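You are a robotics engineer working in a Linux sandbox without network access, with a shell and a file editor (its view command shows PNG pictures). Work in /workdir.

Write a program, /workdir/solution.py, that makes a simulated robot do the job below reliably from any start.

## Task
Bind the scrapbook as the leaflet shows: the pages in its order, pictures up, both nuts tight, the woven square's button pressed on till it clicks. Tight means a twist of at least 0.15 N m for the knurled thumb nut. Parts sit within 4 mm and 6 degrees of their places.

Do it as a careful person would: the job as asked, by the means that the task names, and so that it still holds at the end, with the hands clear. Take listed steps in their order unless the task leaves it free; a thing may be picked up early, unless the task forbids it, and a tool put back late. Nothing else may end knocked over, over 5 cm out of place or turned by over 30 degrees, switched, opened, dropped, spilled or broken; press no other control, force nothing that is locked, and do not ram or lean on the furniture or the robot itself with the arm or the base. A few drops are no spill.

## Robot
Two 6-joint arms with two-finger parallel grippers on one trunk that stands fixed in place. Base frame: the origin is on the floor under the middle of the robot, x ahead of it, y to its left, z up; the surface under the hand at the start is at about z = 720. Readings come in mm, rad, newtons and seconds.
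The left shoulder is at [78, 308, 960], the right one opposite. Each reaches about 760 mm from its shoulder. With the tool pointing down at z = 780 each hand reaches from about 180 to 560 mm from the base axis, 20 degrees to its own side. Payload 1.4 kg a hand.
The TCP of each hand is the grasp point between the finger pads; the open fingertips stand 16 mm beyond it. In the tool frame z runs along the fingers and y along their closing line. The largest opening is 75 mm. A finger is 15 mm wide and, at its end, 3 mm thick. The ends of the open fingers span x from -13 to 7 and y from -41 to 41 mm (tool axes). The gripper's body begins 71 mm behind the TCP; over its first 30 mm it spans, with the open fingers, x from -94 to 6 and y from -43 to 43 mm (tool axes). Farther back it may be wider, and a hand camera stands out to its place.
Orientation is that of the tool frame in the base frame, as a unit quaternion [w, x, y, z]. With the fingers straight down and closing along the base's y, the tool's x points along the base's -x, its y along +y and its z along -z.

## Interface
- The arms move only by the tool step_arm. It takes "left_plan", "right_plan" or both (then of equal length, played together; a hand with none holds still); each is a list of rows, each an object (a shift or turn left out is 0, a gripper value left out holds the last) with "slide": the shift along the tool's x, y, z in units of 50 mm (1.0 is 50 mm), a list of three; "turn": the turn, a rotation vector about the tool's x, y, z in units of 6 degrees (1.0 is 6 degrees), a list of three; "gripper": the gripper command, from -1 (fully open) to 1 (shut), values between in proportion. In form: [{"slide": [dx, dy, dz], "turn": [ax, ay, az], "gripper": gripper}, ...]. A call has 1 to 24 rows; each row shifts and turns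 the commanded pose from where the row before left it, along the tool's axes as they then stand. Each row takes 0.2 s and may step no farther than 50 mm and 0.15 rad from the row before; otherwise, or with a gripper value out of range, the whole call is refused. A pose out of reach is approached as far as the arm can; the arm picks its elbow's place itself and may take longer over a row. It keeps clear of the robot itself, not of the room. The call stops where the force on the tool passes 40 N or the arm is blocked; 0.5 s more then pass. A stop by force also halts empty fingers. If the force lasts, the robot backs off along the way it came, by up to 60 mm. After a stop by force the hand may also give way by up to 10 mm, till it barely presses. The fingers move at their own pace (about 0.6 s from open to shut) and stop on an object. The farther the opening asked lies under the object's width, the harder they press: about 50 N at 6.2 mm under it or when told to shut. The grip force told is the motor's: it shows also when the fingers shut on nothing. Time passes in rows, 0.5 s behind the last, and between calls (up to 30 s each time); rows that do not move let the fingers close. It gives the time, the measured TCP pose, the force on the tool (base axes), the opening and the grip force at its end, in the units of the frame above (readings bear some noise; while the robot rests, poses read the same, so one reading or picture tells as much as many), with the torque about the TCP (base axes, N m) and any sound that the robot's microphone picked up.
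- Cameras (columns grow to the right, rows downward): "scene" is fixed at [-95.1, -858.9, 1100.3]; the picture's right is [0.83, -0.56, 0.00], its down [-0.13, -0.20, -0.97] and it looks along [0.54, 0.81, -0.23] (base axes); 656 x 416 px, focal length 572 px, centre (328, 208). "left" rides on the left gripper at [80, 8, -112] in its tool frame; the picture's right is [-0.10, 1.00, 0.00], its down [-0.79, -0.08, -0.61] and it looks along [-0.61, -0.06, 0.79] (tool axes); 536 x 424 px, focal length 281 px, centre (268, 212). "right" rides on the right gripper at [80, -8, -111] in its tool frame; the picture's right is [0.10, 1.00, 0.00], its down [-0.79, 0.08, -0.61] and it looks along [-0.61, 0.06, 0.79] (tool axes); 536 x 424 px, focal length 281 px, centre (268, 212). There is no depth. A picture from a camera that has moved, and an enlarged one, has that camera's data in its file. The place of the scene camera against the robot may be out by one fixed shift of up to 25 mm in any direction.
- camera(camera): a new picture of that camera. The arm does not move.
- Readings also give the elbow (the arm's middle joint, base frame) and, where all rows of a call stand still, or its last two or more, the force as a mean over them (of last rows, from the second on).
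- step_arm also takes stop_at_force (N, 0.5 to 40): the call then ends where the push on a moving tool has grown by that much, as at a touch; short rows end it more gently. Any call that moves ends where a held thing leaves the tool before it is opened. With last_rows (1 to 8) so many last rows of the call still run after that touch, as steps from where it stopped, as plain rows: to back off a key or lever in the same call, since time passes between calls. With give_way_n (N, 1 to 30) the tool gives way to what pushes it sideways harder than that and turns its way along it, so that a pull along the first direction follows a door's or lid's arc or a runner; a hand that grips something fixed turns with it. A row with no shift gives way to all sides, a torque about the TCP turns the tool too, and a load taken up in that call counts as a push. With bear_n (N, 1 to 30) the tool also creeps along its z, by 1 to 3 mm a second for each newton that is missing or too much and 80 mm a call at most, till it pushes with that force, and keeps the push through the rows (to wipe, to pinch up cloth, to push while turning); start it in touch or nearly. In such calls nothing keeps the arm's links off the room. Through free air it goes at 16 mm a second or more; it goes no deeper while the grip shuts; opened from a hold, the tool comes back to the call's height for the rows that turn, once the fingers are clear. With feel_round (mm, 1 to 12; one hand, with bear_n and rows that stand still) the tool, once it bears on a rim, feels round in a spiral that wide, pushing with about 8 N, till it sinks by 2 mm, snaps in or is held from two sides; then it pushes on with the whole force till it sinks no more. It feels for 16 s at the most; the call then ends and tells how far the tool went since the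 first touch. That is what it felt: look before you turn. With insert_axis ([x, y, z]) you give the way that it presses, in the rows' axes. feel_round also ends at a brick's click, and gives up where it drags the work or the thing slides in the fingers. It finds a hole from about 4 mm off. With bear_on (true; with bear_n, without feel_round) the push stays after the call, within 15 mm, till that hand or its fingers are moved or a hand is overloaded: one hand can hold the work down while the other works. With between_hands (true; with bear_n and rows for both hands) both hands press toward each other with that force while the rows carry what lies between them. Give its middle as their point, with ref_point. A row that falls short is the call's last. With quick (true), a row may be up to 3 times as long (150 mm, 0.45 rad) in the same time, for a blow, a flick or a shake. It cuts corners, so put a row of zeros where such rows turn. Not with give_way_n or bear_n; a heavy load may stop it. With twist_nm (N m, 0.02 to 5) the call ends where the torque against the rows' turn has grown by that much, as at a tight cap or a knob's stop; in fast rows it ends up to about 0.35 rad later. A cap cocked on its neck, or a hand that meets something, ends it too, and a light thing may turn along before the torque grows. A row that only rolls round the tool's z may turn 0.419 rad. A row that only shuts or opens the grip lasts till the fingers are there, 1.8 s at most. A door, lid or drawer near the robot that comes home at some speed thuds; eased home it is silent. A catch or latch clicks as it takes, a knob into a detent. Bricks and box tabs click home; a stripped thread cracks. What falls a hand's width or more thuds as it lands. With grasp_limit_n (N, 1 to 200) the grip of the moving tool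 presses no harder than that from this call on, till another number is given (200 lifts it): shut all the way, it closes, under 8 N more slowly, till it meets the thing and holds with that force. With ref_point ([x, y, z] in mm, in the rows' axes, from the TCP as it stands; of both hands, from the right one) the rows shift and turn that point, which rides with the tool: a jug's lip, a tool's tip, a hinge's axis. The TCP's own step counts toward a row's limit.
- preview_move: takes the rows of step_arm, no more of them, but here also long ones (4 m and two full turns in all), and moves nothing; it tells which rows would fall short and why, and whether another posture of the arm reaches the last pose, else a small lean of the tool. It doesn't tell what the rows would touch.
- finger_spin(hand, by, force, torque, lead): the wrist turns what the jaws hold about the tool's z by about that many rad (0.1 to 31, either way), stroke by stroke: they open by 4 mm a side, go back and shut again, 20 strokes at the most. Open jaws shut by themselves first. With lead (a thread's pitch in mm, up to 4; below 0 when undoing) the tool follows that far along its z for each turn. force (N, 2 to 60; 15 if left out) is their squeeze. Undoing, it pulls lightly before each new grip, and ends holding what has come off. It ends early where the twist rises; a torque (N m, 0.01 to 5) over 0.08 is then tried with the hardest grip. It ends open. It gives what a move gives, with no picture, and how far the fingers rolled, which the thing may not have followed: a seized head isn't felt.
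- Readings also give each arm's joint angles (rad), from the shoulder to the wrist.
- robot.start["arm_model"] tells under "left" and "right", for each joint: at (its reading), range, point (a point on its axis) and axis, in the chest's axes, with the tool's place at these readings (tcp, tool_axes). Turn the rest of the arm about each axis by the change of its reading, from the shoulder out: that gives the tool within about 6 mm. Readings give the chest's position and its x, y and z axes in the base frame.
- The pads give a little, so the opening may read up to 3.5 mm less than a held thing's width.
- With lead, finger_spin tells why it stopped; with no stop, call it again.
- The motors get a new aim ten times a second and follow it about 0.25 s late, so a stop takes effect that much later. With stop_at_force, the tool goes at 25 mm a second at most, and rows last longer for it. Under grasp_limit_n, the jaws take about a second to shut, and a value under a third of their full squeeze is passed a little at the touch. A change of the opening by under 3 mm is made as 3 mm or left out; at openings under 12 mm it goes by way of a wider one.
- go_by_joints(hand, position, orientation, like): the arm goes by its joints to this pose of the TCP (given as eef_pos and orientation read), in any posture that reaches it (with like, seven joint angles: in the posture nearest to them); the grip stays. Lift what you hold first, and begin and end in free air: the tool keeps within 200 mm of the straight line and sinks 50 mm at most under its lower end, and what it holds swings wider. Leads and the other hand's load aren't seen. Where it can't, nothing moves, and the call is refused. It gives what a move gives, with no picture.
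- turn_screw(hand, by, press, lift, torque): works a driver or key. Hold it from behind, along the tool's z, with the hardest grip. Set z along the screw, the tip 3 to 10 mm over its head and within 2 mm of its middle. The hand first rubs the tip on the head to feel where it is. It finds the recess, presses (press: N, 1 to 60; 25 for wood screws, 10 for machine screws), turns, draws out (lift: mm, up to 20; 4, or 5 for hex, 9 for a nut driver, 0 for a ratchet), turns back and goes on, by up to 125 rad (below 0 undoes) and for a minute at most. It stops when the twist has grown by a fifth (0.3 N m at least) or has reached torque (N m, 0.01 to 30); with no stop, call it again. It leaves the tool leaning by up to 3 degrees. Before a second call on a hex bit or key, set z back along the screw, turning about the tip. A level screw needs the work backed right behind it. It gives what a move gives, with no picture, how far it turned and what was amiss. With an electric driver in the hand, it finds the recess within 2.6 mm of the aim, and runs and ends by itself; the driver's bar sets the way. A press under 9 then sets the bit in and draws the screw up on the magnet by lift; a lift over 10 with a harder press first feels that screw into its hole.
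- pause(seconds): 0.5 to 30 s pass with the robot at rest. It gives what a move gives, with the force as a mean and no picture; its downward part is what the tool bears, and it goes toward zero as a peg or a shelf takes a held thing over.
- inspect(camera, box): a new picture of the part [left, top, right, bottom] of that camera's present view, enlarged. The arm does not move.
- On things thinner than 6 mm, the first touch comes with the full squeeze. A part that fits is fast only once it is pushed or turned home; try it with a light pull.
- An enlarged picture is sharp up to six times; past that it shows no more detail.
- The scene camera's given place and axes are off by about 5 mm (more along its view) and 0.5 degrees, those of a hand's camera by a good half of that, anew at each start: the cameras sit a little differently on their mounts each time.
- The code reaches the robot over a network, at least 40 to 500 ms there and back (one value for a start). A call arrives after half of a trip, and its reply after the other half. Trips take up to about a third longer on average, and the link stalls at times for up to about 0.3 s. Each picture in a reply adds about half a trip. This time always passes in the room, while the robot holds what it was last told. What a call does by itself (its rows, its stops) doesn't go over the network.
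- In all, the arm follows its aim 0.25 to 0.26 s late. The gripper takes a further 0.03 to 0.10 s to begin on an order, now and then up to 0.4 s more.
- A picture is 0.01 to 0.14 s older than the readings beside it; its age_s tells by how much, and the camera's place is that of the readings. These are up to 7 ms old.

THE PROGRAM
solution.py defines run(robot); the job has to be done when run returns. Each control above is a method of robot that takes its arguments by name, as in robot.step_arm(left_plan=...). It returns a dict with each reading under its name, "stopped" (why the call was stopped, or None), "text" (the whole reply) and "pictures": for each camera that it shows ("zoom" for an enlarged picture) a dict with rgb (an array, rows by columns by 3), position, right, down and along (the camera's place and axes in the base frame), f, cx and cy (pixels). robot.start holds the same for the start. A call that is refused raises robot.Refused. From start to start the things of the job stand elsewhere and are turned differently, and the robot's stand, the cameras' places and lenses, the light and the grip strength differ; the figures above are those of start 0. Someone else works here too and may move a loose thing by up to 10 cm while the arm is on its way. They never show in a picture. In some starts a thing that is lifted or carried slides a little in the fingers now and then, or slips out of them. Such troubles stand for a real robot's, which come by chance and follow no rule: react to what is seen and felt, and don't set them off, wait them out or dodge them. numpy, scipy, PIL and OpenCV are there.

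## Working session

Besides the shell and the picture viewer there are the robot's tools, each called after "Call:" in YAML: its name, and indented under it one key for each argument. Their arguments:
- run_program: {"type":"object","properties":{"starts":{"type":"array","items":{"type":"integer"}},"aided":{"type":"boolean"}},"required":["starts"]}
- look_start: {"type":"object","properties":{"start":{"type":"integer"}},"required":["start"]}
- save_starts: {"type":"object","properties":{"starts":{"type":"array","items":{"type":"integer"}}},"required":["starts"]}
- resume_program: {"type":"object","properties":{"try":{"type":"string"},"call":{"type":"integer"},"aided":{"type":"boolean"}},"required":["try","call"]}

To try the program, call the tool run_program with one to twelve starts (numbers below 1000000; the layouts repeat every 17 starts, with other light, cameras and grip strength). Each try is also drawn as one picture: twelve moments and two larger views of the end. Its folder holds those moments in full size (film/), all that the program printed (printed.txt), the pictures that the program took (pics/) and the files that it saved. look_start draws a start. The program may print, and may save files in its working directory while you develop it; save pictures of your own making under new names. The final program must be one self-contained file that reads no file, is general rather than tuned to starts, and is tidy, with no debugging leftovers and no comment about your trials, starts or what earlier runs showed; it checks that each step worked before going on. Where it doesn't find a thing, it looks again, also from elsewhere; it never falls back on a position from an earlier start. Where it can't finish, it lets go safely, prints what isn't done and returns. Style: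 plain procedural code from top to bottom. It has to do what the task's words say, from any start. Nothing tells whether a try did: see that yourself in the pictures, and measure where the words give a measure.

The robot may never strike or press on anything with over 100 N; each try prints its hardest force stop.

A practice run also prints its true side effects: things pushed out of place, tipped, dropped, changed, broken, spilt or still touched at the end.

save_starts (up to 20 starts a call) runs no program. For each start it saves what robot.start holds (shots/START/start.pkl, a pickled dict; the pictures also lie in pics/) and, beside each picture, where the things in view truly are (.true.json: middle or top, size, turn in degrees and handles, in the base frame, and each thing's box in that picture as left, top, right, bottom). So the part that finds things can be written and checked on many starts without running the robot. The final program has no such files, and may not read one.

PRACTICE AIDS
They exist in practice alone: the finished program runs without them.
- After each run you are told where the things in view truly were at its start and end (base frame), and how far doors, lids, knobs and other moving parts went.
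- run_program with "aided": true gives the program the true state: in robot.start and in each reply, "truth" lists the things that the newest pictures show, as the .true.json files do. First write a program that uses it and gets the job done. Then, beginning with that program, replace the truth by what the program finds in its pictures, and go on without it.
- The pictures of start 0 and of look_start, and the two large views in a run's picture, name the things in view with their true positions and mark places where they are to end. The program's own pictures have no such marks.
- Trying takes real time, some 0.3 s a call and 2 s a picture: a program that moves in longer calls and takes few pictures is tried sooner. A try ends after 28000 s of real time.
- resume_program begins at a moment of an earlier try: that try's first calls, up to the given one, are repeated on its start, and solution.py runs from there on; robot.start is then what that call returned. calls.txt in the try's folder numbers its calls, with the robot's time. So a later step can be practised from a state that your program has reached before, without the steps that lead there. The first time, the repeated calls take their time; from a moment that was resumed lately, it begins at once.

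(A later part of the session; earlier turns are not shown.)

```bash
cd /workdir; ls; wc -l src/*.py; cat src/mk.sh 2>/dev/null || cat mk.sh; cat src/s1_core.py
```

```text
__pycache__
an1.py
an10.py
an11.py
an12.py
an13.py
an14.py
an15.py
an16.py
an17.py
an18.py
an19.py
an2.py
an20.py
an21.py
an22.py
an23.py
an24.py
an25.py
an26.py
an27.py
an28.py
an29.py
an3.py
an30.py
an4.py
an5.py
an6.py
an7.py
an8.py
an9.py
base.py
chk.py
cks.txt
dips.py
ed.py
kin.py
mk.sh
mont.py
obs1.pkl
off.py
pics
plot.py
runs
search1.py
search2.py
search3.py
shots
solution.py
src
src_bak_0131
src_bak_034
src_bak_0350
start0
t1.py
t2.py
v1.py
v2.py
x1.py
x10.py
x11.py
x12.py
x13.py
x14.py
x15.py
x16.py
x17.py
x2.py
x3.py
x4.py
x5.py
x6.py
x7.py
x8.py
x9.py
   59 src/dev.py
  295 src/s1_core.py
  205 src/s2_plan.py
  258 src/s3_vision.py
  149 src/s4_calib.py
   87 src/s5_parts.py
  247 src/s6_hold.py
  215 src/s7_pages.py
  149 src/s8_nuts.py
  110 src/s9_top.py
   15 src/t_cal.py
    4 src/t_cover.py
   20 src/t_drift.py
   11 src/t_full.py
   12 src/t_motion.py
   92 src/t_nut.py
   10 src/t_page.py
   34 src/t_push.py
 1972 total
#!/bin/bash
cd /workdir; cat src/s[0-9]_*.py src/dev.py src/$1 > solution.py; python3 -m py_compile solution.py
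"""Binds the scrapbook: pages and spacers, front cover, two nuts, woven square, button.

Lengths are in mm. Poses are 4 x 4 matrices in the base frame unless named otherwise. The book's frame
lies in the middle of the back cover's upper face, with y toward the spine and z up.
"""
from itertools import product
from types import SimpleNamespace

import cv2
import numpy as np
from numpy.linalg import inv, norm
from scipy.optimize import least_squares
from scipy.spatial.transform import Rotation

HANDS = ("left", "right")
OTHER = {"left": "right", "right": "left"}
JOINTS = [0, 1, 3, 4, 5, 6]
DOWN = np.diag([-1.0, 1.0, -1.0, 1.0])
FULL_OPENING = 75.0
FRICTION = np.array([0.005, 0.014, 0.007, 0.005, 0.009, 0.007])  # rad that a moving joint trails its aim
LEVER = np.array([450.0, 450.0, 350.0, 250.0, 200.0, 100.0])  # mm at the tool for a rad at the joint
STIFFNESS = np.array([80.0, 80.0, 80.0, 10.0, 10.0, 10.0])  # N m for a rad between a joint and its aim
STRAIGHT_ELBOW = 0.24
ROW_UNITS = np.repeat([50, np.radians(6)], 3)  # the robot reads rows to a thousandth of these

world = SimpleNamespace()


# ---------------------------------------------------------------- geometry

def shift(x=0.0, y=0.0, z=0.0):
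    pose = np.eye(4)
    pose[:3, 3] = x, y, z
    return pose


def step(vector):
    """The pose of a shift (mm) and a rotation vector (rad)."""
    pose = shift(*vector[:3])
    pose[:3, :3] = cv2.Rodrigues(np.array(vector[3:], float))[0]
    return pose


def turn(x=0.0, y=0.0, z=0.0):
    """The pose of a rotation vector in degrees."""
    return step([0, 0, 0, *np.radians([x, y, z])])


def gap(start, end):
    """The shift and the rotation vector, in base axes, that lead from one pose to another."""
    return np.r_[end[:3, 3] - start[:3, 3], Rotation.from_matrix(end[:3, :3] @ start[:3, :3].T).as_rotvec()]


def moved(pose, vector):
    """A pose after a shift and a turn about its own origin, both in base axes."""
    result = step(vector) @ pose
    result[:3, 3] = pose[:3, 3] + vector[:3]
    return result


def about(pose, pivot, rotation):
    """A pose after a rotation, in base axes, about one of its own points."""
    result = rotation @ pose
    result[:3, 3] += placed(pose, pivot) - placed(result, pivot)
    return result


def placed(pose, points):
    return np.asarray(points, float) @ pose[:3, :3].T + pose[:3, 3]


def heading(pose):
    return np.degrees(np.arctan2(pose[1, 0], pose[0, 0]))


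# ---------------------------------------------------------------- kinematics

def read_tool(hand):
    w, x, y, z = world.reading[hand + "_orientation"]
    pose = shift(*world.reading[hand + "_eef_pos"])
    pose[:3, :3] = Rotation.from_quat([x, y, z, w]).as_matrix()
    return pose


def read_camera(picture):
    pose = shift(*picture["position"])
    axes = np.column_stack([picture["right"], picture["down"], picture["along"]])
    pose[:3, :3] = Rotation.from_matrix(axes).as_matrix()
    return pose


def make_arm(hand):
    model = world.robot.start["arm_model"][hand]
    chest = np.array(world.robot.start["chest position"])
    axes = np.array(model["axis"])[JOINTS]
    tool = shift(*(chest + model["tcp"]))
    tool[:3, :3] = Rotation.from_matrix(np.array(model["tool_axes"]).T).as_matrix()
    at = np.array(model["at"])[JOINTS]
    return SimpleNamespace(
        at=at, limits=np.array(model["range"])[JOINTS], axes=axes / norm(axes, axis=1)[:, None],
        points=chest + np.array(model["point"])[JOINTS], tool=tool,
        mount=inv(tool) @ read_camera(world.robot.start["pictures"][hand]),
        base=np.eye(4), offsets=np.zeros(6), give=np.zeros(3), lens=np.eye(4),
        aim=at.copy(), way=np.zeros(6), sag=np.zeros(6), friction=FRICTION.copy(),
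        opening=FULL_OPENING, held=None, load=None, grasped=0.0, balance=np.ones(3))


def chain(hand, angles):
    """The tool's pose, and a point and the direction of each joint's axis."""
    arm = world.arms[hand]
    pose, link = arm.base, np.eye(4)
    points, axes = np.empty((6, 3)), np.empty((6, 3))
    for i in range(6):
        points[i] = pose[:3, :3] @ arm.points[i] + pose[:3, 3]
        axes[i] = pose[:3, :3] @ arm.axes[i]
        link[:3, :3] = cv2.Rodrigues(arm.axes[i] * (angles[i] - arm.at[i]))[0]
        link[:3, 3] = arm.points[i] - link[:3, :3] @ arm.points[i]
        pose = pose @ link
    return pose @ arm.tool, points, axes


def tool_at(hand, angles):
    return chain(hand, angles)[0]


def jacobian(hand, angles):
    pose, points, axes = chain(hand, angles)
    return pose, np.vstack([np.cross(axes, pose[:3, 3] - points).T, axes.T])


def solve(hand, pose, seed=None, nearest=False):
    """The joint angles that bring the tool to a pose; out of reach the nearest ones, or None."""
    arm = world.arms[hand]
    if seed is None:
        toward = placed(pose, [-44, 0, -166]) - arm.points[0]
        seed = [np.arctan2(toward[1], toward[0]) * arm.axes[0, 2], 0.7, 1.6, 0.5, 1.57, 0.0]
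    angles, weight = np.array(seed, float), np.array([1, 1, 1, 200, 200, 200.0])
    for _ in range(30):
        now, slope = jacobian(hand, angles)
        error, slope = gap(now, pose) * weight, slope * weight[:, None]
        if norm(error) < 0.02:
            return angles
        change = np.linalg.solve(slope.T @ slope + 20 * np.eye(6), slope.T @ error)
        angles = angles + change * min(1, 0.5 / np.abs(change).max())
        angles[2] = max(angles[2], STRAIGHT_ELBOW + 0.1)
    return angles if nearest else None


def joint_errors(hand, angles):
    """How far the joints truly stand from their readings: fixed offsets, and give under the arm's weight."""
    arm = world.arms[hand]
    pose, points, axes = chain(hand, angles)
    masses = np.array([(points[1] + points[2]) / 2, (points[2] + points[3]) / 2, placed(pose, [-44, 0, -150])])
    moments = [np.cross(masses[i:] - points[i + 1], [0, 0, -0.012]).sum(0) @ axes[i + 1] for i in range(3)]
    return arm.offsets + np.r_[0, arm.give * moments, 0, 0]


def motor_angles(hand):
    return solve(hand, world.arms[hand].base @ read_tool(hand), np.array(world.reading[hand + "_joint angles"])[JOINTS], True)


def joints(hand):
    """The true joint angles now."""
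    angles = motor_angles(hand)
    return angles + joint_errors(hand, angles)


def tool(hand):
    """The true pose of the tool now."""
    return tool_at(hand, joints(hand))


def as_read(hand, angles):
    """The readings at which the joints truly stand at these angles."""
    return angles - joint_errors(hand, angles - joint_errors(hand, angles))


# ---------------------------------------------------------------- moving

def heed(reply):
    """Keeps the readings of a reply, and any sound that it tells of."""
    world.reading = reply
    world.sounds += str(reply.get("heard", ""))


def aim_here(hand):
    """Makes the present pose the commanded one, from which later rows count."""
    reading = world.reading
    world.arms[hand].aim, world.arms[hand].sag = motor_angles(hand), np.zeros(6)
    try:
        heed(world.robot.go_by_joints(hand=hand, position=reading[hand + "_eef_pos"],
                                      orientation=reading[hand + "_orientation"], like=reading[hand + "_joint angles"]))
    except world.robot.Refused:
        pass


def send(hand, aims, opening=None, **options):
    """Plays motor aims as rows. False if the robot stopped the move."""
    arm = world.arms[hand]
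    rows, reached = [], []
    before, told = arm.aim, tool_at(hand, arm.aim)
    for aim in np.clip(aims, arm.limits[:, 0] + 0.015, arm.limits[:, 1] - 0.015):
        size = gap(tool_at(hand, before), tool_at(hand, aim))
        parts = int(max(norm(size[:3]) / 45, norm(size[3:]) / 0.135)) + 1
        for before in np.linspace(before, aim, parts + 1)[1:]:
            row = np.round(gap(np.eye(4), inv(told) @ tool_at(hand, before)) / ROW_UNITS, 3)
            rows.append({"slide": list(row[:3]), "turn": list(row[3:])})
            reached.append(before)
            told = told @ step(row * ROW_UNITS)
    if opening is not None:
        rows[0]["gripper"] = 1 - 2 * opening / FULL_OPENING
        arm.opening = opening
    for first in range(0, len(rows), 24):
        heed(world.robot.step_arm(**{hand + "_plan": rows[first:first + 24]}, **options))
        if world.reading.get("heard"): note("heard", world.reading["heard"])
        if world.reading["stopped"]:
            note("stopped:", world.reading["stopped"])
            for name in HANDS:
                world.arms[name].aim = motor_angles(name)
            return False
        if any("out of reach" in name for name in world.reading):
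            note("out of reach", [v for k, v in world.reading.items() if "out of reach" in k])
            aim_here(hand)
            return False
        arm.aim = reached[first:first + 24][-1]
    return True


def follow(hand, path, force=(0, 0, 0), **options):
    """Runs through true joint angles, bearing with `force` on what the tool meets.

    A moving joint's aim leads it by what friction holds it back.
    """
    arm = world.arms[hand]
    aims, before, arm.way = [], joints(hand), np.zeros(6)
    for angles in path:
        moving = np.abs(angles - before) * LEVER > 0.25
        arm.way = np.where(moving, np.sign(angles - before), arm.way)
        before = np.where(moving, angles, before)
        bearing = np.array(force) @ jacobian(hand, before)[1][:3] / 1000 / STIFFNESS
        aims.append(as_read(hand, before) + arm.sag + arm.way * arm.friction + bearing)
    return send(hand, aims, **options)


def settle(hand, angles, within, rounds=4):
    """Nudges the joints in free air till the tool is within so many mm of their pose, and learns their friction."""
    arm = world.arms[hand]
    for left in range(rounds, -1, -1):
        now = joints(hand)
        error = np.clip(angles - now, -0.01, 0.01) * np.abs(arm.way)
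        arm.friction = np.clip(arm.friction + 0.15 * arm.way * error, 0.4 * FRICTION, 2 * FRICTION)
        arm.sag = np.clip(arm.sag + 0.25 * error, -0.012, 0.012)
        miss = gap(tool_at(hand, now), tool_at(hand, angles))
        if max(norm(miss[:3]), 100 * norm(miss[3:])) < within or not left or not follow(hand, [angles]):
            return


def eased(count):
    """Shares of a way, one a row, that start and end gently."""
    share = np.arange(1, count + 1) / count
    return 0.35 * share + 0.65 * (1 - np.cos(np.pi * share)) / 2


def line(hand, start, pose, pace):
    """Joint angles along the straight way from the angles `start` to a pose, or None."""
    begin = tool_at(hand, start)
    way = gap(begin, pose)
    path = [start]
    for share in eased(int(max(norm(way[:3]), 250 * norm(way[3:])) / pace) + 1):
        path.append(solve(hand, moved(begin, way * share), path[-1]))
        if path[-1] is None:
            return None
    return path[1:]


def glide(hand, pose, pace=12.0, within=None, **options):
    """Moves the tool straight to a pose, by about `pace` mm a row."""
    path = line(hand, joints(hand), pose, pace)
    if path is None or not follow(hand, path, **options):
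        return False
    if within:
        settle(hand, path[-1], within)
    return True


def grip(hand, opening, force=200):
    """Moves the fingers alone and gives the opening that they come to."""
    send(hand, [world.arms[hand].aim] * 3, opening, grasp_limit_n=force)
    return width(hand)


def width(hand):
    return world.reading[hand + "_grip_width"]
```

```bash
cd /workdir; cat src/s2_plan.py src/s3_vision.py
```

```text
# ---------------------------------------------------------------- keeping clear

FINGER = np.array([(x, radius, z, radius) for z, radius, places in (
    (14.3, 1.7, (-1.3, 2, 5.3)), (10, 2.3, (-5, 0, 4.7)), (3, 3, (-11, -4, 4)), (-8, 4.5, (-21, -9, 2)),
    (-24, 7.5, (-35, -17, 0)), (-42, 11, (-51, -27, -4)), (-62, 14, (-68, -46, -26, -6))) for x in places])
PALM = np.array([(x, y, -84, 18) for x in (-84, -58, -32, -6) for y in (-32, 0, 32)]
                + [(-44, 0, z, 33) for z in (-112, -140, -166)] + [(15, 0, -125, 12), (45, 0, -125, 12)])


def hand_spheres(hand, opening):
    """Spheres (x, y, z, radius) that stand for the gripper and its camera, in the tool frame."""
    finger = FINGER + [0, opening / 2, 0, 0]
    camera = [*placed(world.arms[hand].mount, [0, 0, -12]), 22]
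    return np.vstack([finger, finger * [1, -1, 1, 1], PALM, camera])


def arm_spheres(hand, angles, opening=None, load=None):
    """Spheres that stand for an arm and for the points `load` that it carries."""
    pose, points, _ = chain(hand, angles)
    spheres = hand_spheres(hand, world.arms[hand].opening if opening is None else opening)
    if load is not None:
        spheres = np.vstack([spheres, np.c_[load, np.zeros(len(load))]])
    spheres[:, :3] = placed(pose, spheres[:, :3])
    wrist = placed(pose, [-44, 0, -166])
    motor = np.c_[wrist + np.outer([0.6, 1.2], points[4] - wrist), [34, 34]]
    links = np.vstack([np.linspace(points[3], points[2], 7), np.linspace(points[2], points[1], 5)[1:3]])
    return np.vstack([spheres, motor, np.c_[links, np.r_[40, np.full(8, 46)]]])


def put_box(name, pose, low, high):
    """Notes an obstacle that spans low to high in the frame `pose`."""
    low, high = np.array(low, float), np.array(high, float)
    world.boxes[name] = (pose @ shift(*(low + high) / 2), (high - low) / 2)


def box_distances(points, skip=()):
    """How far each point lies from the nearest obstacle."""
    boxes = [box for name, box in world.boxes.items() if name not in skip]
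    poses, halves = np.array([box[0] for box in boxes]), np.array([box[1] for box in boxes])
    beyond = np.abs((points[None] - poses[:, None, :3, 3]) @ poses[:, :3, :3]) - halves[:, None]
    return (norm(np.maximum(beyond, 0), axis=2) + np.minimum(beyond.max(2), 0)).min(0)


def room(spheres, skip=()):
    return (box_distances(spheres[:, :3], skip) - spheres[:, 3]).min()


def apart(spheres, others):
    """How much farther two arms are apart than they need to be."""
    return (norm(spheres[:, None, :3] - others[None, :, :3], axis=2) - spheres[:, 3:] - others[:, 3]).min() - 18


def spheres_now(hand):
    return arm_spheres(hand, joints(hand), load=world.arms[hand].load)


def ease(hand, angles):
    """1 for a posture well inside the joints' limits and the arm's reach, below 0 for one that won't do."""
    limits, read = world.arms[hand].limits, as_read(hand, angles)
    margin = min((read - limits[:, 0]).min(), (limits[:, 1] - read).min())
    return min(1.0, (margin - 0.05) / 0.15, (read[2] - 0.42) / 0.7)


def comfort(hand, pose):
    """The ease of the posture for a pose of the tool."""
    angles = solve(hand, pose)
    return -1 if angles is None else ease(hand, angles)


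def within_reach(hand, pose, pivot=(0, 0, 0), least=0.25):
    """A pose of the tool, leaned about one of its points as little as the arm's reach asks for."""
    for lean in np.r_[np.arange(0, 3, 0.25), np.arange(3, 20)]:
        leaned = about(pose, pivot, turn(y=-lean))
        if comfort(hand, leaned) > least:
            return leaned
    return pose


def parked(hand):
    side = 1 if hand == "left" else -1
    return solve(hand, shift(270, 400 * side, 990) @ turn(z=25 * side) @ turn(y=-10) @ DOWN)


def legs(hand, stops, pace):
    """Rows of joint angles through the stops, about `pace` mm apart."""
    path = []
    for start, end in zip(stops, stops[1:]):
        size = gap(tool_at(hand, start), tool_at(hand, end))
        length = max(norm(size[:3]), 280 * norm(size[3:]), 0.6 * (np.abs(end - start) * LEVER).max())
        path += [start + (end - start) * share for share in eased(int(length / pace) + 1)]
    return path


def route(hand, goal, others):
    """Stops on a clear way to these joint angles, and by how much it lacks room."""
    arm, start = world.arms[hand], joints(hand)

    def clear(angles):
        spheres = arm_spheres(hand, angles, load=arm.load)
        return min(room(spheres), apart(spheres, others) + 15)

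    def raised(angles, rise, draw):
        change = np.array([0, -rise - draw, 1.6 * draw, rise - 0.6 * draw, 0, 0])
        return np.clip(angles + change, arm.limits[:, 0] + 0.1, arm.limits[:, 1] - 0.1)

    ends = [(tool_at(hand, angles), clear(angles) - 1) for angles in (start, goal)]
    lifts = [(0.12, 0), (0.25, 0), (0.1, 0.25), (0.4, 0), (0.3, 0.3), (0.2, 0.55)]
    ways = [[start, goal]]
    for lift in lifts:
        up, down = raised(start, *lift), raised(goal, *lift)
        ways += [[start, up, goal], [start, down, goal], [start, up, down, goal]]
    ways += [[start, raised(start, *lift), parked(hand), raised(goal, *lift), goal] for lift in lifts]
    best = None
    for stops in ways:
        lack = 0
        for angles in legs(hand, stops, 18):
            here = tool_at(hand, angles)
            need = min([world.margin] + [free + 0.2 * norm(gap(end, here)[:3]) for end, free in ends])
            lack = max(lack, need - clear(angles))
            if best and lack > best[1]:
                break
        if not best or lack < best[1]:
            best = stops, lack
        if lack <= 0:
            break
    return best


def travel(hand, goal, opening=None, within=None):
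    """Takes an arm to these joint angles on a clear way; the other arm makes room if it has to."""
    if goal is None:
        return False
    arm = world.arms[hand]
    make_room(hand, goal)
    if within or arm.load is not None:
        aim_here(hand)
    if opening is not None and opening < arm.opening:
        grip(hand, opening)
    stops, lack = route(hand, goal, spheres_now(OTHER[hand]))
    if lack > 3 and route(hand, goal, arm_spheres(OTHER[hand], parked(OTHER[hand])))[1] < lack - 3:
        park(OTHER[hand])
        stops, lack = route(hand, goal, spheres_now(OTHER[hand]))
    if lack > 0: note("lack", hand, lack)
    if lack > world.margin / 2 or not follow(hand, legs(hand, stops, 36 if arm.load is None else 22)):
        return False
    if opening is not None and opening > arm.opening:
        grip(hand, opening)
    if within:
        settle(hand, goal, within)
    return True


def park(hand):
    if np.abs(joints(hand) - parked(hand)).max() > 0.08:
        stops, _ = route(hand, parked(hand), spheres_now(OTHER[hand]))
        follow(hand, legs(hand, stops, 36 if world.arms[hand].load is None else 22))


def make_room(hand, angles):
    """Parks the other arm if it stands in the way of this posture."""
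    if apart(arm_spheres(hand, angles, load=world.arms[hand].load), spheres_now(OTHER[hand])) < 0:
        park(OTHER[hand])


def viewpoints(hand, target, distances):
    """Postures from which a hand's camera has the target just above its fingertips, each with the camera's pose."""
    arm = world.arms[hand]
    ray = np.array([0, -0.36, 1])
    toward = target - arm.points[0]
    azimuth = np.degrees(np.arctan2(toward[1], toward[0]))
    for yaw, pitch, lean, distance in product((0, -40, 40, -80, 80), (-12, 8, 28), (0, -22, 22, -42, 42), distances):
        pose = turn(z=azimuth) @ turn(x=lean) @ turn(y=-pitch) @ turn(z=yaw) @ DOWN
        pose[:3, 3] = target - placed(pose @ arm.mount, distance * ray / norm(ray))
        angles = solve(hand, pose)
        if angles is not None and ease(hand, angles) > 0.3:
            if room(arm_spheres(hand, angles, FULL_OPENING)) > world.margin:
                yield angles, pose @ arm.mount


def in_sight(camera, points, spheres):
    """The share of the points that a camera has in its picture, not hidden by any of the spheres."""
    eye, local = camera[:3, 3], placed(inv(camera), points)
    lengths = norm(points - eye, axis=1)
    along = (spheres[:, :3] - eye) @ ((points - eye) / lengths[:, None]).T
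    beside = norm(spheres[:, :3] - eye, axis=1, keepdims=True) ** 2 - along ** 2
    hidden = ((beside < spheres[:, 3:] ** 2) & (along > spheres[:, 3:]) & (along < lengths)).any(0)
    return (~hidden & (np.abs(local[:, :2]) < local[:, 2:] * [0.88, 0.69]).all(1)).mean()


def look(hand, points, offset, worker=np.zeros((0, 4))):
    """Brings a hand's camera as near as it can to `offset` from the points, with these in sight.

    It keeps clear of `worker`, the spheres of the other arm at its work.
    """
    views, target = [], (points.min(0) + points.max(0)) / 2
    for angles, camera in viewpoints(hand, target, norm(offset) * np.array([1, 1.25])):
        own = arm_spheres(hand, angles, FULL_OPENING)
        free = apart(own, worker) if len(worker) else np.inf
        if free > 20:
            unseen = 1 - in_sight(camera, points, np.vstack([own[:2 * len(FINGER)], worker]))
            cost = norm(camera[:3, 3] - target - offset) + 60 * (1 - ease(hand, angles)) + 600 * unseen
            views.append((cost + 3 * max(0, 55 - free), angles))
    return any(travel(hand, angles, FULL_OPENING) for _, angles in sorted(views, key=lambda view: view[0])[:4])


# ---------------------------------------------------------------- pictures

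# hue and its tolerance in degrees, and the least saturation
COLOURS = {"teal": (180, 24, 0.3), "wood": (36, 13, 0.2), "brass": (42, 13, 0.45), "thread": (40, 16, 0.3),
           "pink": (322, 35, 0.13), "red": (359, 13, 0.45), "orange": (26, 12, 0.42), "yellow": (49, 13, 0.35),
           "green": (118, 35, 0.25), "purple": (267, 25, 0.25)}


def likeness(rgb, colour):
    """From 0 to 1: how well white-balanced pixels fit a colour of the kit."""
    hue, saturation, value = np.moveaxis(cv2.cvtColor(np.float32(rgb), cv2.COLOR_RGB2HSV), -1, 0)
    lit = np.clip((value - 12) / 15, 0, 1)
    if colour == "grey":
        return lit * np.clip((0.24 - saturation) / 0.1, 0, 1)
    middle, tolerance, least = COLOURS[colour]
    off = np.abs((hue - middle + 180) % 360 - 180)
    return lit * np.clip(3 - 2.5 * off / tolerance, 0, 1) * np.clip(0.5 + (saturation - least) / 0.12, 0, 1)


def white_balance(rgb):
    """Gains that make the room's greys grey."""
    pixels, gains = rgb[::4, ::4].reshape(-1, 3).astype(float), np.ones(3)
    pixels = pixels[(pixels.min(1) > 40) & (pixels.max(1) < 235)]
    for spread in (0.35, 0.2, 0.12):
        even = pixels * gains
        greys = pixels[np.ptp(even, axis=1) < spread * even.max(1)]
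        if len(greys) > 100:
            gains = 1 / np.median(greys / greys.mean(1, keepdims=True), axis=0)
    return gains


def true_camera(hand, read):
    """The true pose of a hand's camera at these joint readings."""
    arm = world.arms[hand]
    return tool_at(hand, read + joint_errors(hand, read)) @ arm.mount @ arm.lens


def take(hand, around=None):
    """A picture of a hand's camera: all that it sees, or enlarged to the points `around`."""
    arm, angles = world.arms[hand], motor_angles(hand)
    if around is None:
        shot = world.robot.camera(camera=hand)["pictures"][hand]
        arm.balance = white_balance(shot["rgb"])
    else:
        whole = world.robot.start["pictures"][hand]
        size = np.array(whole["rgb"].shape[1::-1])
        lens = SimpleNamespace(pose=true_camera(hand, angles), f=whole["f"], centre=[whole["cx"], whole["cy"]])
        pixels = project(lens, around)
        span = size * np.clip((np.ptp(pixels, axis=0) / size).max(), 1 / 5, 1)
        corner = np.clip((pixels.min(0) + pixels.max(0) - span) / 2, 0, size - span)
        box = [int(edge) for edge in (*corner, *(corner + span))]
        shot = world.robot.inspect(camera=hand, box=box)["pictures"]["zoom"]
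    read = solve(hand, arm.base @ read_camera(shot) @ inv(arm.mount), angles, True)
    picture = SimpleNamespace(hand=hand, read=read, pose=true_camera(hand, read), f=shot["f"],
                              centre=[shot["cx"], shot["cy"]], rgb=np.float32(shot["rgb"] * arm.balance))
    picture.open = unhidden(picture)
    return picture


def project(picture, points):
    local = (points - picture.pose[:3, 3]) @ picture.pose[:3, :3]
    return picture.f * local[..., :2] / np.maximum(local[..., 2:], 1) + picture.centre


def on_plane(picture, pixels, height):
    """The points at this height that pixels show."""
    rays = np.c_[(pixels - np.array(picture.centre)) / picture.f, np.ones(len(pixels))] @ picture.pose[:3, :3].T
    return picture.pose[:3, 3] + rays * (height - picture.pose[2, 3]) / np.minimum(rays[:, 2:], -0.05)


def pixels_at(image, places):
    """An image's values at a table of places; nought outside it."""
    places = np.float32(np.clip(places - 0.5, -9, 9999))
    return cv2.remap(image, places[..., 0], places[..., 1], cv2.INTER_LINEAR)


def unhidden(picture):
    """1 where the robot doesn't hide the view."""
    mask = np.ones(picture.rgb.shape[:2], np.float32)
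    for hand in HANDS:
        spheres = arm_spheres(hand, joints(hand), width(hand))
        fingers = spheres[:2 * len(FINGER)].reshape(2, -1, 4)
        for group in [*fingers, *spheres[2 * len(FINGER):, None]]:
            depth = (group[:, :3] - picture.pose[:3, 3]) @ picture.pose[:3, 2]
            if (depth > group[:, 3] + 15).all():
                ring = circle(1, 10) @ picture.pose[:3, :2].T
                rim = project(picture, group[:, None, :3] + group[:, None, 3:] * ring).reshape(-1, 2)
                cv2.fillConvexPoly(mask, cv2.convexHull(np.int32(np.clip(rim, -3e4, 3e4))), 0)
    return mask


# ---------------------------------------------------------------- shapes and their fit to pictures

def circle(radius, count):
    angles = (np.arange(count) + 0.5) * 2 * np.pi / count
    return radius * np.c_[np.cos(angles), np.sin(angles)]


def edge(colour, points, normals, top, bottom):
    """Points along the rim of a flat part between two heights, with the directions that lead out of the part."""
    count = len(points)
    return SimpleNamespace(colour=colour, points=np.c_[points, np.full(count, top)],
                           normals=np.c_[normals, np.zeros(count)], depth=top - bottom, radii=None)


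def rod(colour, diameter, top, bottom, middle):
    """The two flanks of an upright rod."""
    heights = np.repeat(np.arange(bottom, top, 0.75), 2)
    return SimpleNamespace(colour=colour, points=np.c_[np.tile(middle, (len(heights), 1)), heights],
                           radii=np.resize([diameter / 2, -diameter / 2], len(heights)))


def portion(part, keep):
    """Those points of a rim for which keep(x, y) holds."""
    chosen = keep(*part.points[:, :2].T)
    return SimpleNamespace(**{**vars(part), "points": part.points[chosen], "normals": part.normals[chosen]})


def oblong(colour, size, top, bottom, middle=(0, 0), corner=2.0, spacing=3.0):
    points, normals = [], []
    for axis, side in product((0, 1), (-1, 1)):
        reach = size[1 - axis] / 2 - corner
        for along in np.linspace(-reach, reach, int(2 * reach / spacing) + 2):
            points.append(np.roll([side * size[axis] / 2, along], axis) + middle)
            normals.append(np.roll([side, 0], axis))
    return edge(colour, points, normals, top, bottom)


def disc(colour, diameter, top, bottom, middle=(0, 0), count=48):
    """The rim of a disc or, with a diameter below nought, of a hole."""
    return edge(colour, circle(diameter / 2, count) + middle, circle(1, count), top, bottom)


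def outline(part, pose, eye):
    """The points of a part that bound it as seen from `eye`, and the ways across that outline."""
    points, up = placed(pose, part.points), pose[:3, 2]
    if part.radii is not None:
        across = np.cross(points - eye, up) * part.radii[:, None]
        across /= norm(across, axis=1, keepdims=True)
        return points + across * np.abs(part.radii)[:, None], across
    normals = part.normals @ pose[:3, :3].T
    across = np.cross(points - eye, np.cross(up, normals))
    across *= np.sign((across * normals).sum(1, keepdims=True) + 1e-9) / norm(across, axis=1, keepdims=True)
    return points - np.outer(across @ up < 0, up) * part.depth, across


def profiles(part, pose, picture, reach):
    """How clearly a picture shows a part's outline, up to `reach` mm beside each point of it that may be seen.

    Gives the points, the ways across the outline, the offsets along these ways and a table of clearness.
    """
    points, across = outline(part, pose, picture.pose[:3, 3])
    rays = points - picture.pose[:3, 3]
    pixel = max(np.median(rays @ picture.pose[:3, 2]), 40) / picture.f
    half = int(reach / pixel) + 6
    spots = points[:, None] + across[:, None] * (np.arange(-half, half + 1) * pixel)[:, None]
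    along = pixel * np.cross(across, rays / norm(rays, axis=1, keepdims=True))[:, None]
    profile = np.mean([pixels_at(picture.rgb, project(picture, spots + side * along)) for side in (-1.3, 0, 1.3)], axis=0)
    profile = cv2.blur(profile, (2, 1), anchor=(0, 0))[:, :-1]
    seen = pixels_at(picture.open, project(picture, spots))[:, :-1] > 0.9
    slope = norm(np.diff(profile, axis=1), axis=2) / (profile[:, 1:].max(2) + profile[:, :-1].max(2) + 40)
    clear = slope[:, 3:-3] * seen[:, 1:-6] * seen[:, 6:-1]
    if part.colour in COLOURS:
        like = cv2.blur(likeness(profile, part.colour), (3, 1))
        clear *= like[:, 1:-6] * (1 - 0.85 * like[:, 6:-1])
    keep = seen[:, half - 3] & seen[:, half + 2]
    return points[keep], across[keep], np.arange(4 - half, half - 3) * pixel, clear[keep], slope[keep]


def trace(part, pose, picture, reach):
    """For each point of a part's outline: the point, the way across, where along it the outline shows, how clearly."""
    points, across, offsets, clear, slope = profiles(part, pose, picture, reach)
    pixel = offsets[1] - offsets[0]
    best = (clear * np.exp(-0.5 * (offsets / (reach + 2 * pixel)) ** 2)).argmax(1)
    rows = np.arange(len(best))
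    near = slope[rows[:, None], best[:, None] + 3 + np.arange(-2, 3)] ** 2 + 1e-12
    found = offsets[best] + pixel * (near @ np.arange(-2, 3)) / near.sum(1)
    return points, across, found, np.clip(clear[rows, best] / 0.03, 0, 1)


def line_up(shape, pose, picture, reach):
    """The pose shifted across the view, by up to `reach` mm, to where the whole outline shows best."""
    ray = placed(pose, shape[0].points.mean(0)) - picture.pose[:3, 3]
    steps = np.array(list(product(np.linspace(-reach, reach, 61), repeat=2)))
    shifts = steps[norm(steps, axis=1) <= reach] @ np.linalg.svd(ray[None])[2][1:]
    scores = np.zeros(len(shifts))
    for part in shape:
        _, across, offsets, clear, _ = profiles(part, pose, picture, reach + 1)
        if len(clear):
            pixel = offsets[1] - offsets[0]
            clear = cv2.GaussianBlur(np.float32(clear / (clear + 0.03)), (0, 1), max(0.3, reach / 20) / pixel)
            columns = np.clip(np.rint((across @ shifts.T - offsets[0]) / pixel).astype(int), 0, len(offsets) - 1)
            scores += np.take_along_axis(clear, columns, 1).sum(0)
    return shift(*shifts[scores.argmax()]) @ pose


def fit(shape, pose, pictures, spread, reach):
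    """Fits a shape's pose to its outline in the pictures.

    `spread` tells how far the pose may be off in each of its own six directions (mm, degrees). Gives the pose and
    the share of the outline that bears it out.
    """
    weights = 1 / np.r_[spread[:3], np.radians(spread[3:])] ** 2
    guess = pose
    for reach in np.geomspace(reach, 0.8, 5):
        traces = [trace(part, pose, picture, reach) for part in shape for picture in pictures]
        points, across, found, clear = (np.concatenate(column) for column in zip(*traces))
        slopes = np.c_[across @ pose[:3, :3], np.cross(points - pose[:3, 3], across) @ pose[:3, :3]]
        away, change = gap(np.eye(4), inv(guess) @ pose), np.zeros(6)
        for scale in np.geomspace(reach, reach / 4, 5):
            trust = 4 * clear / (1 + ((found - slopes @ change) / scale) ** 2) ** 2
            change = np.linalg.solve(slopes.T * trust @ slopes + np.diag(weights),
                                     slopes.T * trust @ found - weights * away)
        pose = pose @ step(change)
    return pose, ((clear > 0.3) & (np.abs(found - slopes @ change) < 0.6)).sum() / (len(found) + 15)


def grid(origin, xs, ys, yaws=(0,), pose=np.eye(4)):
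    """Poses of a part that stands like `pose`, shifted and turned in the frame `origin`."""
    turned = np.array([turn(z=yaw) @ pose for yaw in yaws])
    poses = np.tile(turned, (len(xs) * len(ys), 1, 1))
    poses[:, :2, 3] += np.repeat(list(product(xs, ys)), len(yaws), axis=0)
    return origin @ poses


def scan(shape, poses, picture, inset=1.5):
    """From 0 to 1 for each pose: how well the picture shows the shape there."""
    rgb, shape = cv2.blur(picture.rgb, (2, 2)), [part for part in shape if part.colour]
    colours = {part.colour for part in shape}
    layers = {colour: np.dstack([rgb, likeness(rgb, colour)]) for colour in colours}
    scores = np.zeros(len(poses))
    middles = project(picture, placed(np.eye(4), poses[:, :3, :3] @ shape[0].points.mean(0) + poses[:, :3, 3]))
    in_view = np.flatnonzero((np.abs(middles - np.array(rgb.shape[1::-1]) / 2) < np.array(rgb.shape[1::-1]) / 2 + 30).all(1))
    for chosen in np.array_split(in_view, len(in_view) // 20000 + 1) if len(in_view) else []:
        total, seen, count = 0, 0, 0
        for part in shape:
            every = slice(None, None, max(1, len(part.points) // 20))
            points, normals = part.points[every], inset * part.normals[every]
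            places = [project(picture, spots @ poses[chosen, :3, :3].swapaxes(1, 2) + poses[chosen, None, :3, 3])
                      for spots in (points - normals, points + normals, points + normals - [0, 0, part.depth])]
            inner, *outers = (pixels_at(layers[part.colour], spots) for spots in places)
            contrast = np.max([np.clip(12 * norm(inner[..., :3] - outer[..., :3], axis=2)
                                       / (inner[..., :3].max(2) + outer[..., :3].max(2) + 40), 0, 1)
                               * (1 - 0.7 * outer[..., 3] * (part.colour != "grey")) for outer in outers], axis=0)
            visible = pixels_at(picture.open, places[0]) * pixels_at(picture.open, places[1])
            total, seen, count = total + (inner[..., 3] * contrast * visible).sum(1), seen + visible.sum(1), count + len(points)
        scores[chosen] = total / np.maximum(seen, 0.75 * count)
    return scores


def peaks(poses, scores, least, spacing=12):
    """The best poses that lie apart from each other, with their scores."""
    found = []
    for index in np.argsort(-scores)[:np.count_nonzero(scores > least)]:
        if all(norm(poses[index, :3, 3] - pose[:3, 3]) > spacing for pose, _ in found):
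            found.append((poses[index], scores[index]))
    return found
```

```bash
cd /workdir; cat src/s4_calib.py src/s5_parts.py
```

```text
# ---------------------------------------------------------------- the book and the arms' errors

TABLE = 720.0
BOOK_HEIGHT = 18.0
HOLES = [(-28, 0), (28, 0)]
SPINE = shift(y=52.2)  # midway between the posts, in the book's frame
TIP = 37.8
RACK_TOP = 7.0
LEAFLET = shift(154, 0, -BOOK_HEIGHT) @ turn(y=26)  # its foot in the book's frame, with z up its face
BACK_COVER = oblong("teal", (96, 133), 0, -2.8, corner=16)
BOOK = [BACK_COVER, oblong("wood", (110.2, 147.2), -4.7, -17.3, corner=23),
        portion(oblong("wood", (110.2, 147.2), 0.85, -17.3, spacing=2), lambda x, y: (abs(x) > 39) & (abs(y) > 57.5)),
        *(rod("thread", 5, 36.5, 28.5, np.add(hole, SPINE[:2, 3])) for hole in HOLES)]


def sight_book(picture):
    """Where a picture shows the bare back cover, or None."""
    mask = np.uint8(likeness(cv2.blur(picture.rgb, (3, 3)), "teal") > 0.5)
    best = None
    for contour in cv2.findContours(mask, cv2.RETR_EXTERNAL, cv2.CHAIN_APPROX_NONE)[0]:
        if cv2.contourArea(contour) < 1200:
            continue
        points = np.float32(on_plane(picture, contour[:, 0] + 0.5, TABLE + BOOK_HEIGHT)[:, :2])
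        middle, size, yaw = cv2.minAreaRect(points)
        if size[0] > size[1]:
            size, yaw = size[::-1], yaw + 90
        inside = cv2.drawContours(np.zeros_like(mask), [contour], 0, 1, -1) > 0
        if np.abs(np.log(np.divide(size, (96, 133)))).max() > 0.3 or mask[inside].mean() < 0.93:
            continue
        pose = shift(*middle, TABLE + BOOK_HEIGHT) @ turn(z=(yaw + 90) % 180 - 90)
        pose, _ = fit([BACK_COVER], pose, [picture], (30, 30, 30, 6, 6, 6), 14)
        pose, share = fit([BACK_COVER], pose, [picture], (30, 30, 30, 6, 6, 6), 3)
        rim = project(picture, placed(pose, BACK_COVER.points + 2.5 * BACK_COVER.normals - [0, 0, 3]))[None]
        if share > 0.6 and likeness(pixels_at(picture.rgb, rim), "wood").mean() > 0.4 and (not best or share > best[1]):
            best = pose, share
    return best and best[0]


def note_furniture():
    """Notes what stands round the jig."""
    foot = world.book @ shift(z=-BOOK_HEIGHT)
    put_box("jig", foot, (-56, -75, 0), (56, 75, 19))
    for post in HOLES:
        put_box(post, world.book @ SPINE @ shift(*post), (-3, -3, 0), (3, 3, 40))
    put_box("rack", foot, (-120, -283, 0), (128, -167, 25))
    put_box("pages", foot, (-105, -275, 0), (115, -175, 150))
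    put_box("spacer stand", foot, (2, 109, 0), (78, 321, 14))
    put_box("square's plate", foot, (-110, 245, 0), (-40, 315, 3))
    put_box("square stand", foot, (-104, 251, 0), (-46, 309, 19))
    put_box("leaflet", world.book @ LEAFLET, (-6, -220, 0), (190, world.leaflet_end + 8, 300))
    put_box("other kit", foot, (-200, -700, 0), (400, -345, 140))


def calibrate(sightings):
    """Finds the arms' errors and the book's pose that agree with all sightings of the book."""
    usual = np.repeat([0.04, 0.04, 0.003, 2.5, 0.006, 4, 0.01], 3)

    def misses(values):
        world.book = shift(*values[42:44], TABLE + BOOK_HEIGHT) @ turn(z=values[44])
        for hand, errors in zip(HANDS, values[:42].reshape(2, -1) * usual):
            arm = world.arms[hand]
            arm.offsets, arm.give, arm.lens = errors[:6], errors[6:9] + [0, 0, 0.004], step(errors[9:15])
            arm.base = shift(*arm.points[0]) @ step(errors[15:]) @ shift(*-arm.points[0])
        gaps = [gap(world.book, true_camera(hand, read) @ seen) for hand, read, seen in sightings]
        return np.r_[(gaps / np.array([0.7, 0.7, 0.7, 0.004, 0.004, 0.003])).ravel(), values[:42]]

    first = np.r_[world.errors, world.book[:2, 3], heading(world.book)]
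    values = least_squares(misses, first, loss="soft_l1", f_scale=2, xtol=1e-4, ftol=1e-4).x
    world.errors, world.misses = values[:42], misses(values)[:-42].reshape(-1, 6)
    note_furniture()


def find_book():
    """Looks over the table from high up till a hand's camera shows the back cover."""
    for x, y in ((400, 60), (400, -120), (500, 60), (500, -120), (330, 250), (330, -300)):
        hand = "left" if y > 0 else "right"
        base = world.arms[hand].points[0]
        azimuth = np.degrees(np.arctan2(y - base[1], x - base[0]))
        pose = shift(x, y, TABLE) @ turn(z=azimuth) @ shift(-130, 0, 270) @ turn(y=-12) @ DOWN
        angles = solve(hand, pose)
        if angles is not None and ease(hand, angles) > 0 and travel(hand, angles, FULL_OPENING):
            book = sight_book(take(hand))
            if book is not None:
                world.book = shift(*book[:2, 3], TABLE + BOOK_HEIGHT) @ turn(z=heading(book))
                note_furniture()
                return True
    return False


def learn_arms():
    """Looks at the back cover in many postures of each arm, to learn how far the arms' readings are off."""
    sightings = []
    for hand in HANDS:
        park(OTHER[hand])
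        tried, count = [], 0
        for margin, distances, wanted in ((55, (300,), 2), (25, (220, 290, 380), 9)):
            world.margin = margin
            views = [angles for angles, camera in viewpoints(hand, world.book[:3, 3], distances)
                     if camera[2, 3] - world.book[2, 3] > 0.68 * norm(gap(camera, world.book)[:3])]
            while views and count < wanted:
                views.sort(key=lambda angles: min([norm((angles - other) * np.sqrt(LEVER)) for other in tried] or [-norm(angles[4:] - [1.57, 0])]))
                tried.append(views.pop())
                if not travel(hand, tried[-1], FULL_OPENING):
                    continue
                book = sight_book(take(hand))
                if book is None or norm(gap(book, world.book)[:3]) > 90:
                    continue
                close = take(hand, placed(book, 1.25 * BACK_COVER.points))
                book, share = fit(BOOK, book, [close], (15, 15, 15, 4, 4, 4), 2.5)
                if share > 0.6:
                    sightings.append((hand, close.read, inv(close.pose) @ book))
                    count += 1
                    calibrate(sightings)
        if count < 5:
            return False
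    world.margin = 14
    return True


def find_leaflet_end():
    """Finds where the white leaflet ends on the left, since things may lie close beside it."""
    ys = np.arange(120, 290)
    face = placed(world.book @ LEAFLET, [[(0, y, z) for y in ys] for z in range(4, 30, 3)])
    for offset in ((-130, 0, 230), (-90, 90, 230)):
        if look("left", face[::8, ::24].reshape(-1, 3), np.array(offset)):
            picture = take("left")
            places = project(picture, face)
            light = np.log(pixels_at(picture.rgb, places).min(2).max(0) + 10)
            light[pixels_at(picture.open, places).min(0) < 1] = np.nan
            fall = np.nan_to_num(np.convolve(light, np.repeat([-1, 1], 8) / 8, "valid"))
            note("leaflet", fall.max(), ys[8 + fall.argmax()], np.isnan(light).mean())
            if fall.max() > 0.3:
                world.leaflet_end = ys[8 + fall.argmax()]
                return note_furniture()


def begin(robot):
    world.robot, world.reading, world.boxes, world.margin = robot, robot.start, {}, 30
    world.errors, world.sounds, world.leaflet_end = np.zeros(42), "", 255
    world.stack, world.cover, world.nuts = 1.6, None, 0
    world.arms = {hand: make_arm(hand) for hand in HANDS}
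    for hand in HANDS:
        aim_here(hand)
    put_box("table", np.eye(4), (150, -900, 600), (1000, 900, TABLE))
    put_box("loose things", np.eye(4), (150, -900, 600), (1000, 900, TABLE + 20))
    put_box("platform", np.eye(4), (-60, -400, 780), (182, 400, 862))
    put_box("pages", np.eye(4), (200, -700, TABLE), (800, 100, 870))


# ---------------------------------------------------------------- the parts and where to look for them

# A part's frame lies on its underside, midway between its holes or in its middle, with the book's axes once bound.
PAGES = ("red", "orange", "yellow", "green", "purple")
FORE_EDGE = -114.4
UPRIGHT = turn(z=90) @ turn(x=-90)  # how pages stand in the rack: holes down, picture toward the robot


def holes(colour, top):
    return [disc(colour, -6.6, top, 0, hole, 24) for hole in HOLES]


def page_shape(colour):
    tab = 36 - 18 * PAGES.index(colour)
    block = oblong(colour, (66.2, 79.7), 2, 5, (0, -64))
    block.normals *= -1
    return [portion(oblong(colour, (90, 125.1), 2, 0, (0, FORE_EDGE + 62.55)),
                    lambda x, y: (y > FORE_EDGE + 1) | (abs(x - tab) > 10)),
            portion(oblong(colour, (16, 18), 2, 0, (tab, FORE_EDGE - 9), 3, 2), lambda x, y: y < FORE_EDGE - 1),
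            block, *holes(colour, 2)]


SHAPES = {
    **{colour: page_shape(colour) for colour in PAGES},
    "cover": [oblong("teal", (96, 133), 3, 0, (0, -SPINE[1, 3])), *holes("teal", 3)],
    "spacer": [oblong("grey", (90, 16), 3, 0, spacing=2), oblong(None, (90, 16), 3, 3, spacing=2),
               *(disc("grey", -6.6, 3, 3, hole, 32) for hole in HOLES)],
    "nut": [disc("brass", 25, 12, 3, count=20), disc("brass", -5.4, 12, 12, count=12),
            disc(None, 25, 12, 3), disc(None, 25, 12, 12), disc(None, -5.4, 12, 12, count=40)],
    "square": [oblong("pink", (10.4, 10.4), 3, 3, (10.4 * i, 10.4 * j), 1.5, 4)
               for i, j in product(range(-2, 3), repeat=2) if (i + j) % 2 == 0 and (i or j)],
    "button": [disc("wood", 24.4, 9.1, 0), disc(None, 24.4, 9.1, 9.1, count=24)]}


def points_of(shape):
    return np.vstack([part.points for part in shape])


def around(shape, pose, border=8.0):
    """The corners of a box round a shape."""
    points = points_of(shape)
    return placed(pose, list(product(*zip(points.min(0) - border, points.max(0) + border))))


def find_in_rack(kind):
    """The pose of a page or of the front cover in the rack, or None."""
    shape = [portion(part, lambda x, y: y < -90) for part in SHAPES[kind][:2]] if kind in PAGES else SHAPES[kind][:1]
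    poses = grid(world.book @ shift(z=-1), np.arange(-140, 150, 1.5), np.arange(-245, -204, 2), pose=UPRIGHT)
    views = [(-10, (-150, 0, 230)), (60, (-150, 0, 230)), (-80, (-150, 0, 230)), (0, (-110, -90, 230))]
    for x, offset in views if kind in PAGES else [(110, (-220, 0, 150)), *views]:
        if not look("right", placed(world.book, [[x, -270, 110], [x, -180, 110]]), np.array(offset)):
            continue
        for pose, score in peaks(poses, scan(shape, poses, take("right")), 0.4)[:2]:
            close = take("right", around(shape, pose))
            pose, share = fit(shape, pose, [close], (5, 1.5, 5, 2, 2, 1), 4)
            note(kind, "score %.2f share %.2f" % (score, share), (inv(world.book) @ pose)[:3, 3])
            if share > 0.45:
                return pose
    return None


def find_lying(kind, poses, places, least):
    """The pose of a part that lies in one of the poses, looked for over these places of the table; or None."""
    shape = SHAPES[kind]
    for x, y in places:
        ring = placed(world.book @ shift(x, y), np.c_[circle(50, 8), np.zeros(8)])
        hands = sorted(HANDS, key=lambda hand: norm(world.arms[hand].points[1] - ring.mean(0)))
        hand = next((hand for hand in hands if look(hand, ring, np.array([-40, 0, 260]))), None)
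        if hand is None:
            continue
        for pose, score in peaks(poses, scan(shape, poses, take(hand)), 0.5)[:4]:
            close = take(hand, around(shape, pose, 15))
            pose, share = fit(shape, line_up(shape, pose, close, 5), [close], (5, 5, 1.5, 0.5, 0.5, 5), 2)
            note(kind, "score %.2f share %.2f" % (score, share), gap(world.book, pose) * [1, 1, 1, 57, 57, 57])
            if share > least:
                return pose
    return None


def find_loose(kind):
    """The pose of a nut or of the button on the bare table, or None."""
    poses = grid(world.book @ shift(z=-BOOK_HEIGHT), np.arange(-270, 350, 2), np.arange(-270, 370, 2))
    poses = poses[box_distances(poses[:, :3, 3] + [0, 0, 10], ("table", "loose things")) > 6]
    places = ((-105, -30), (105, -50), (-105, 130), (110, 130), (-100, 290), (150, 290), (260, 300), (0, -125), (-180, -130))
    return find_lying(kind, poses, places, 0.72)
```

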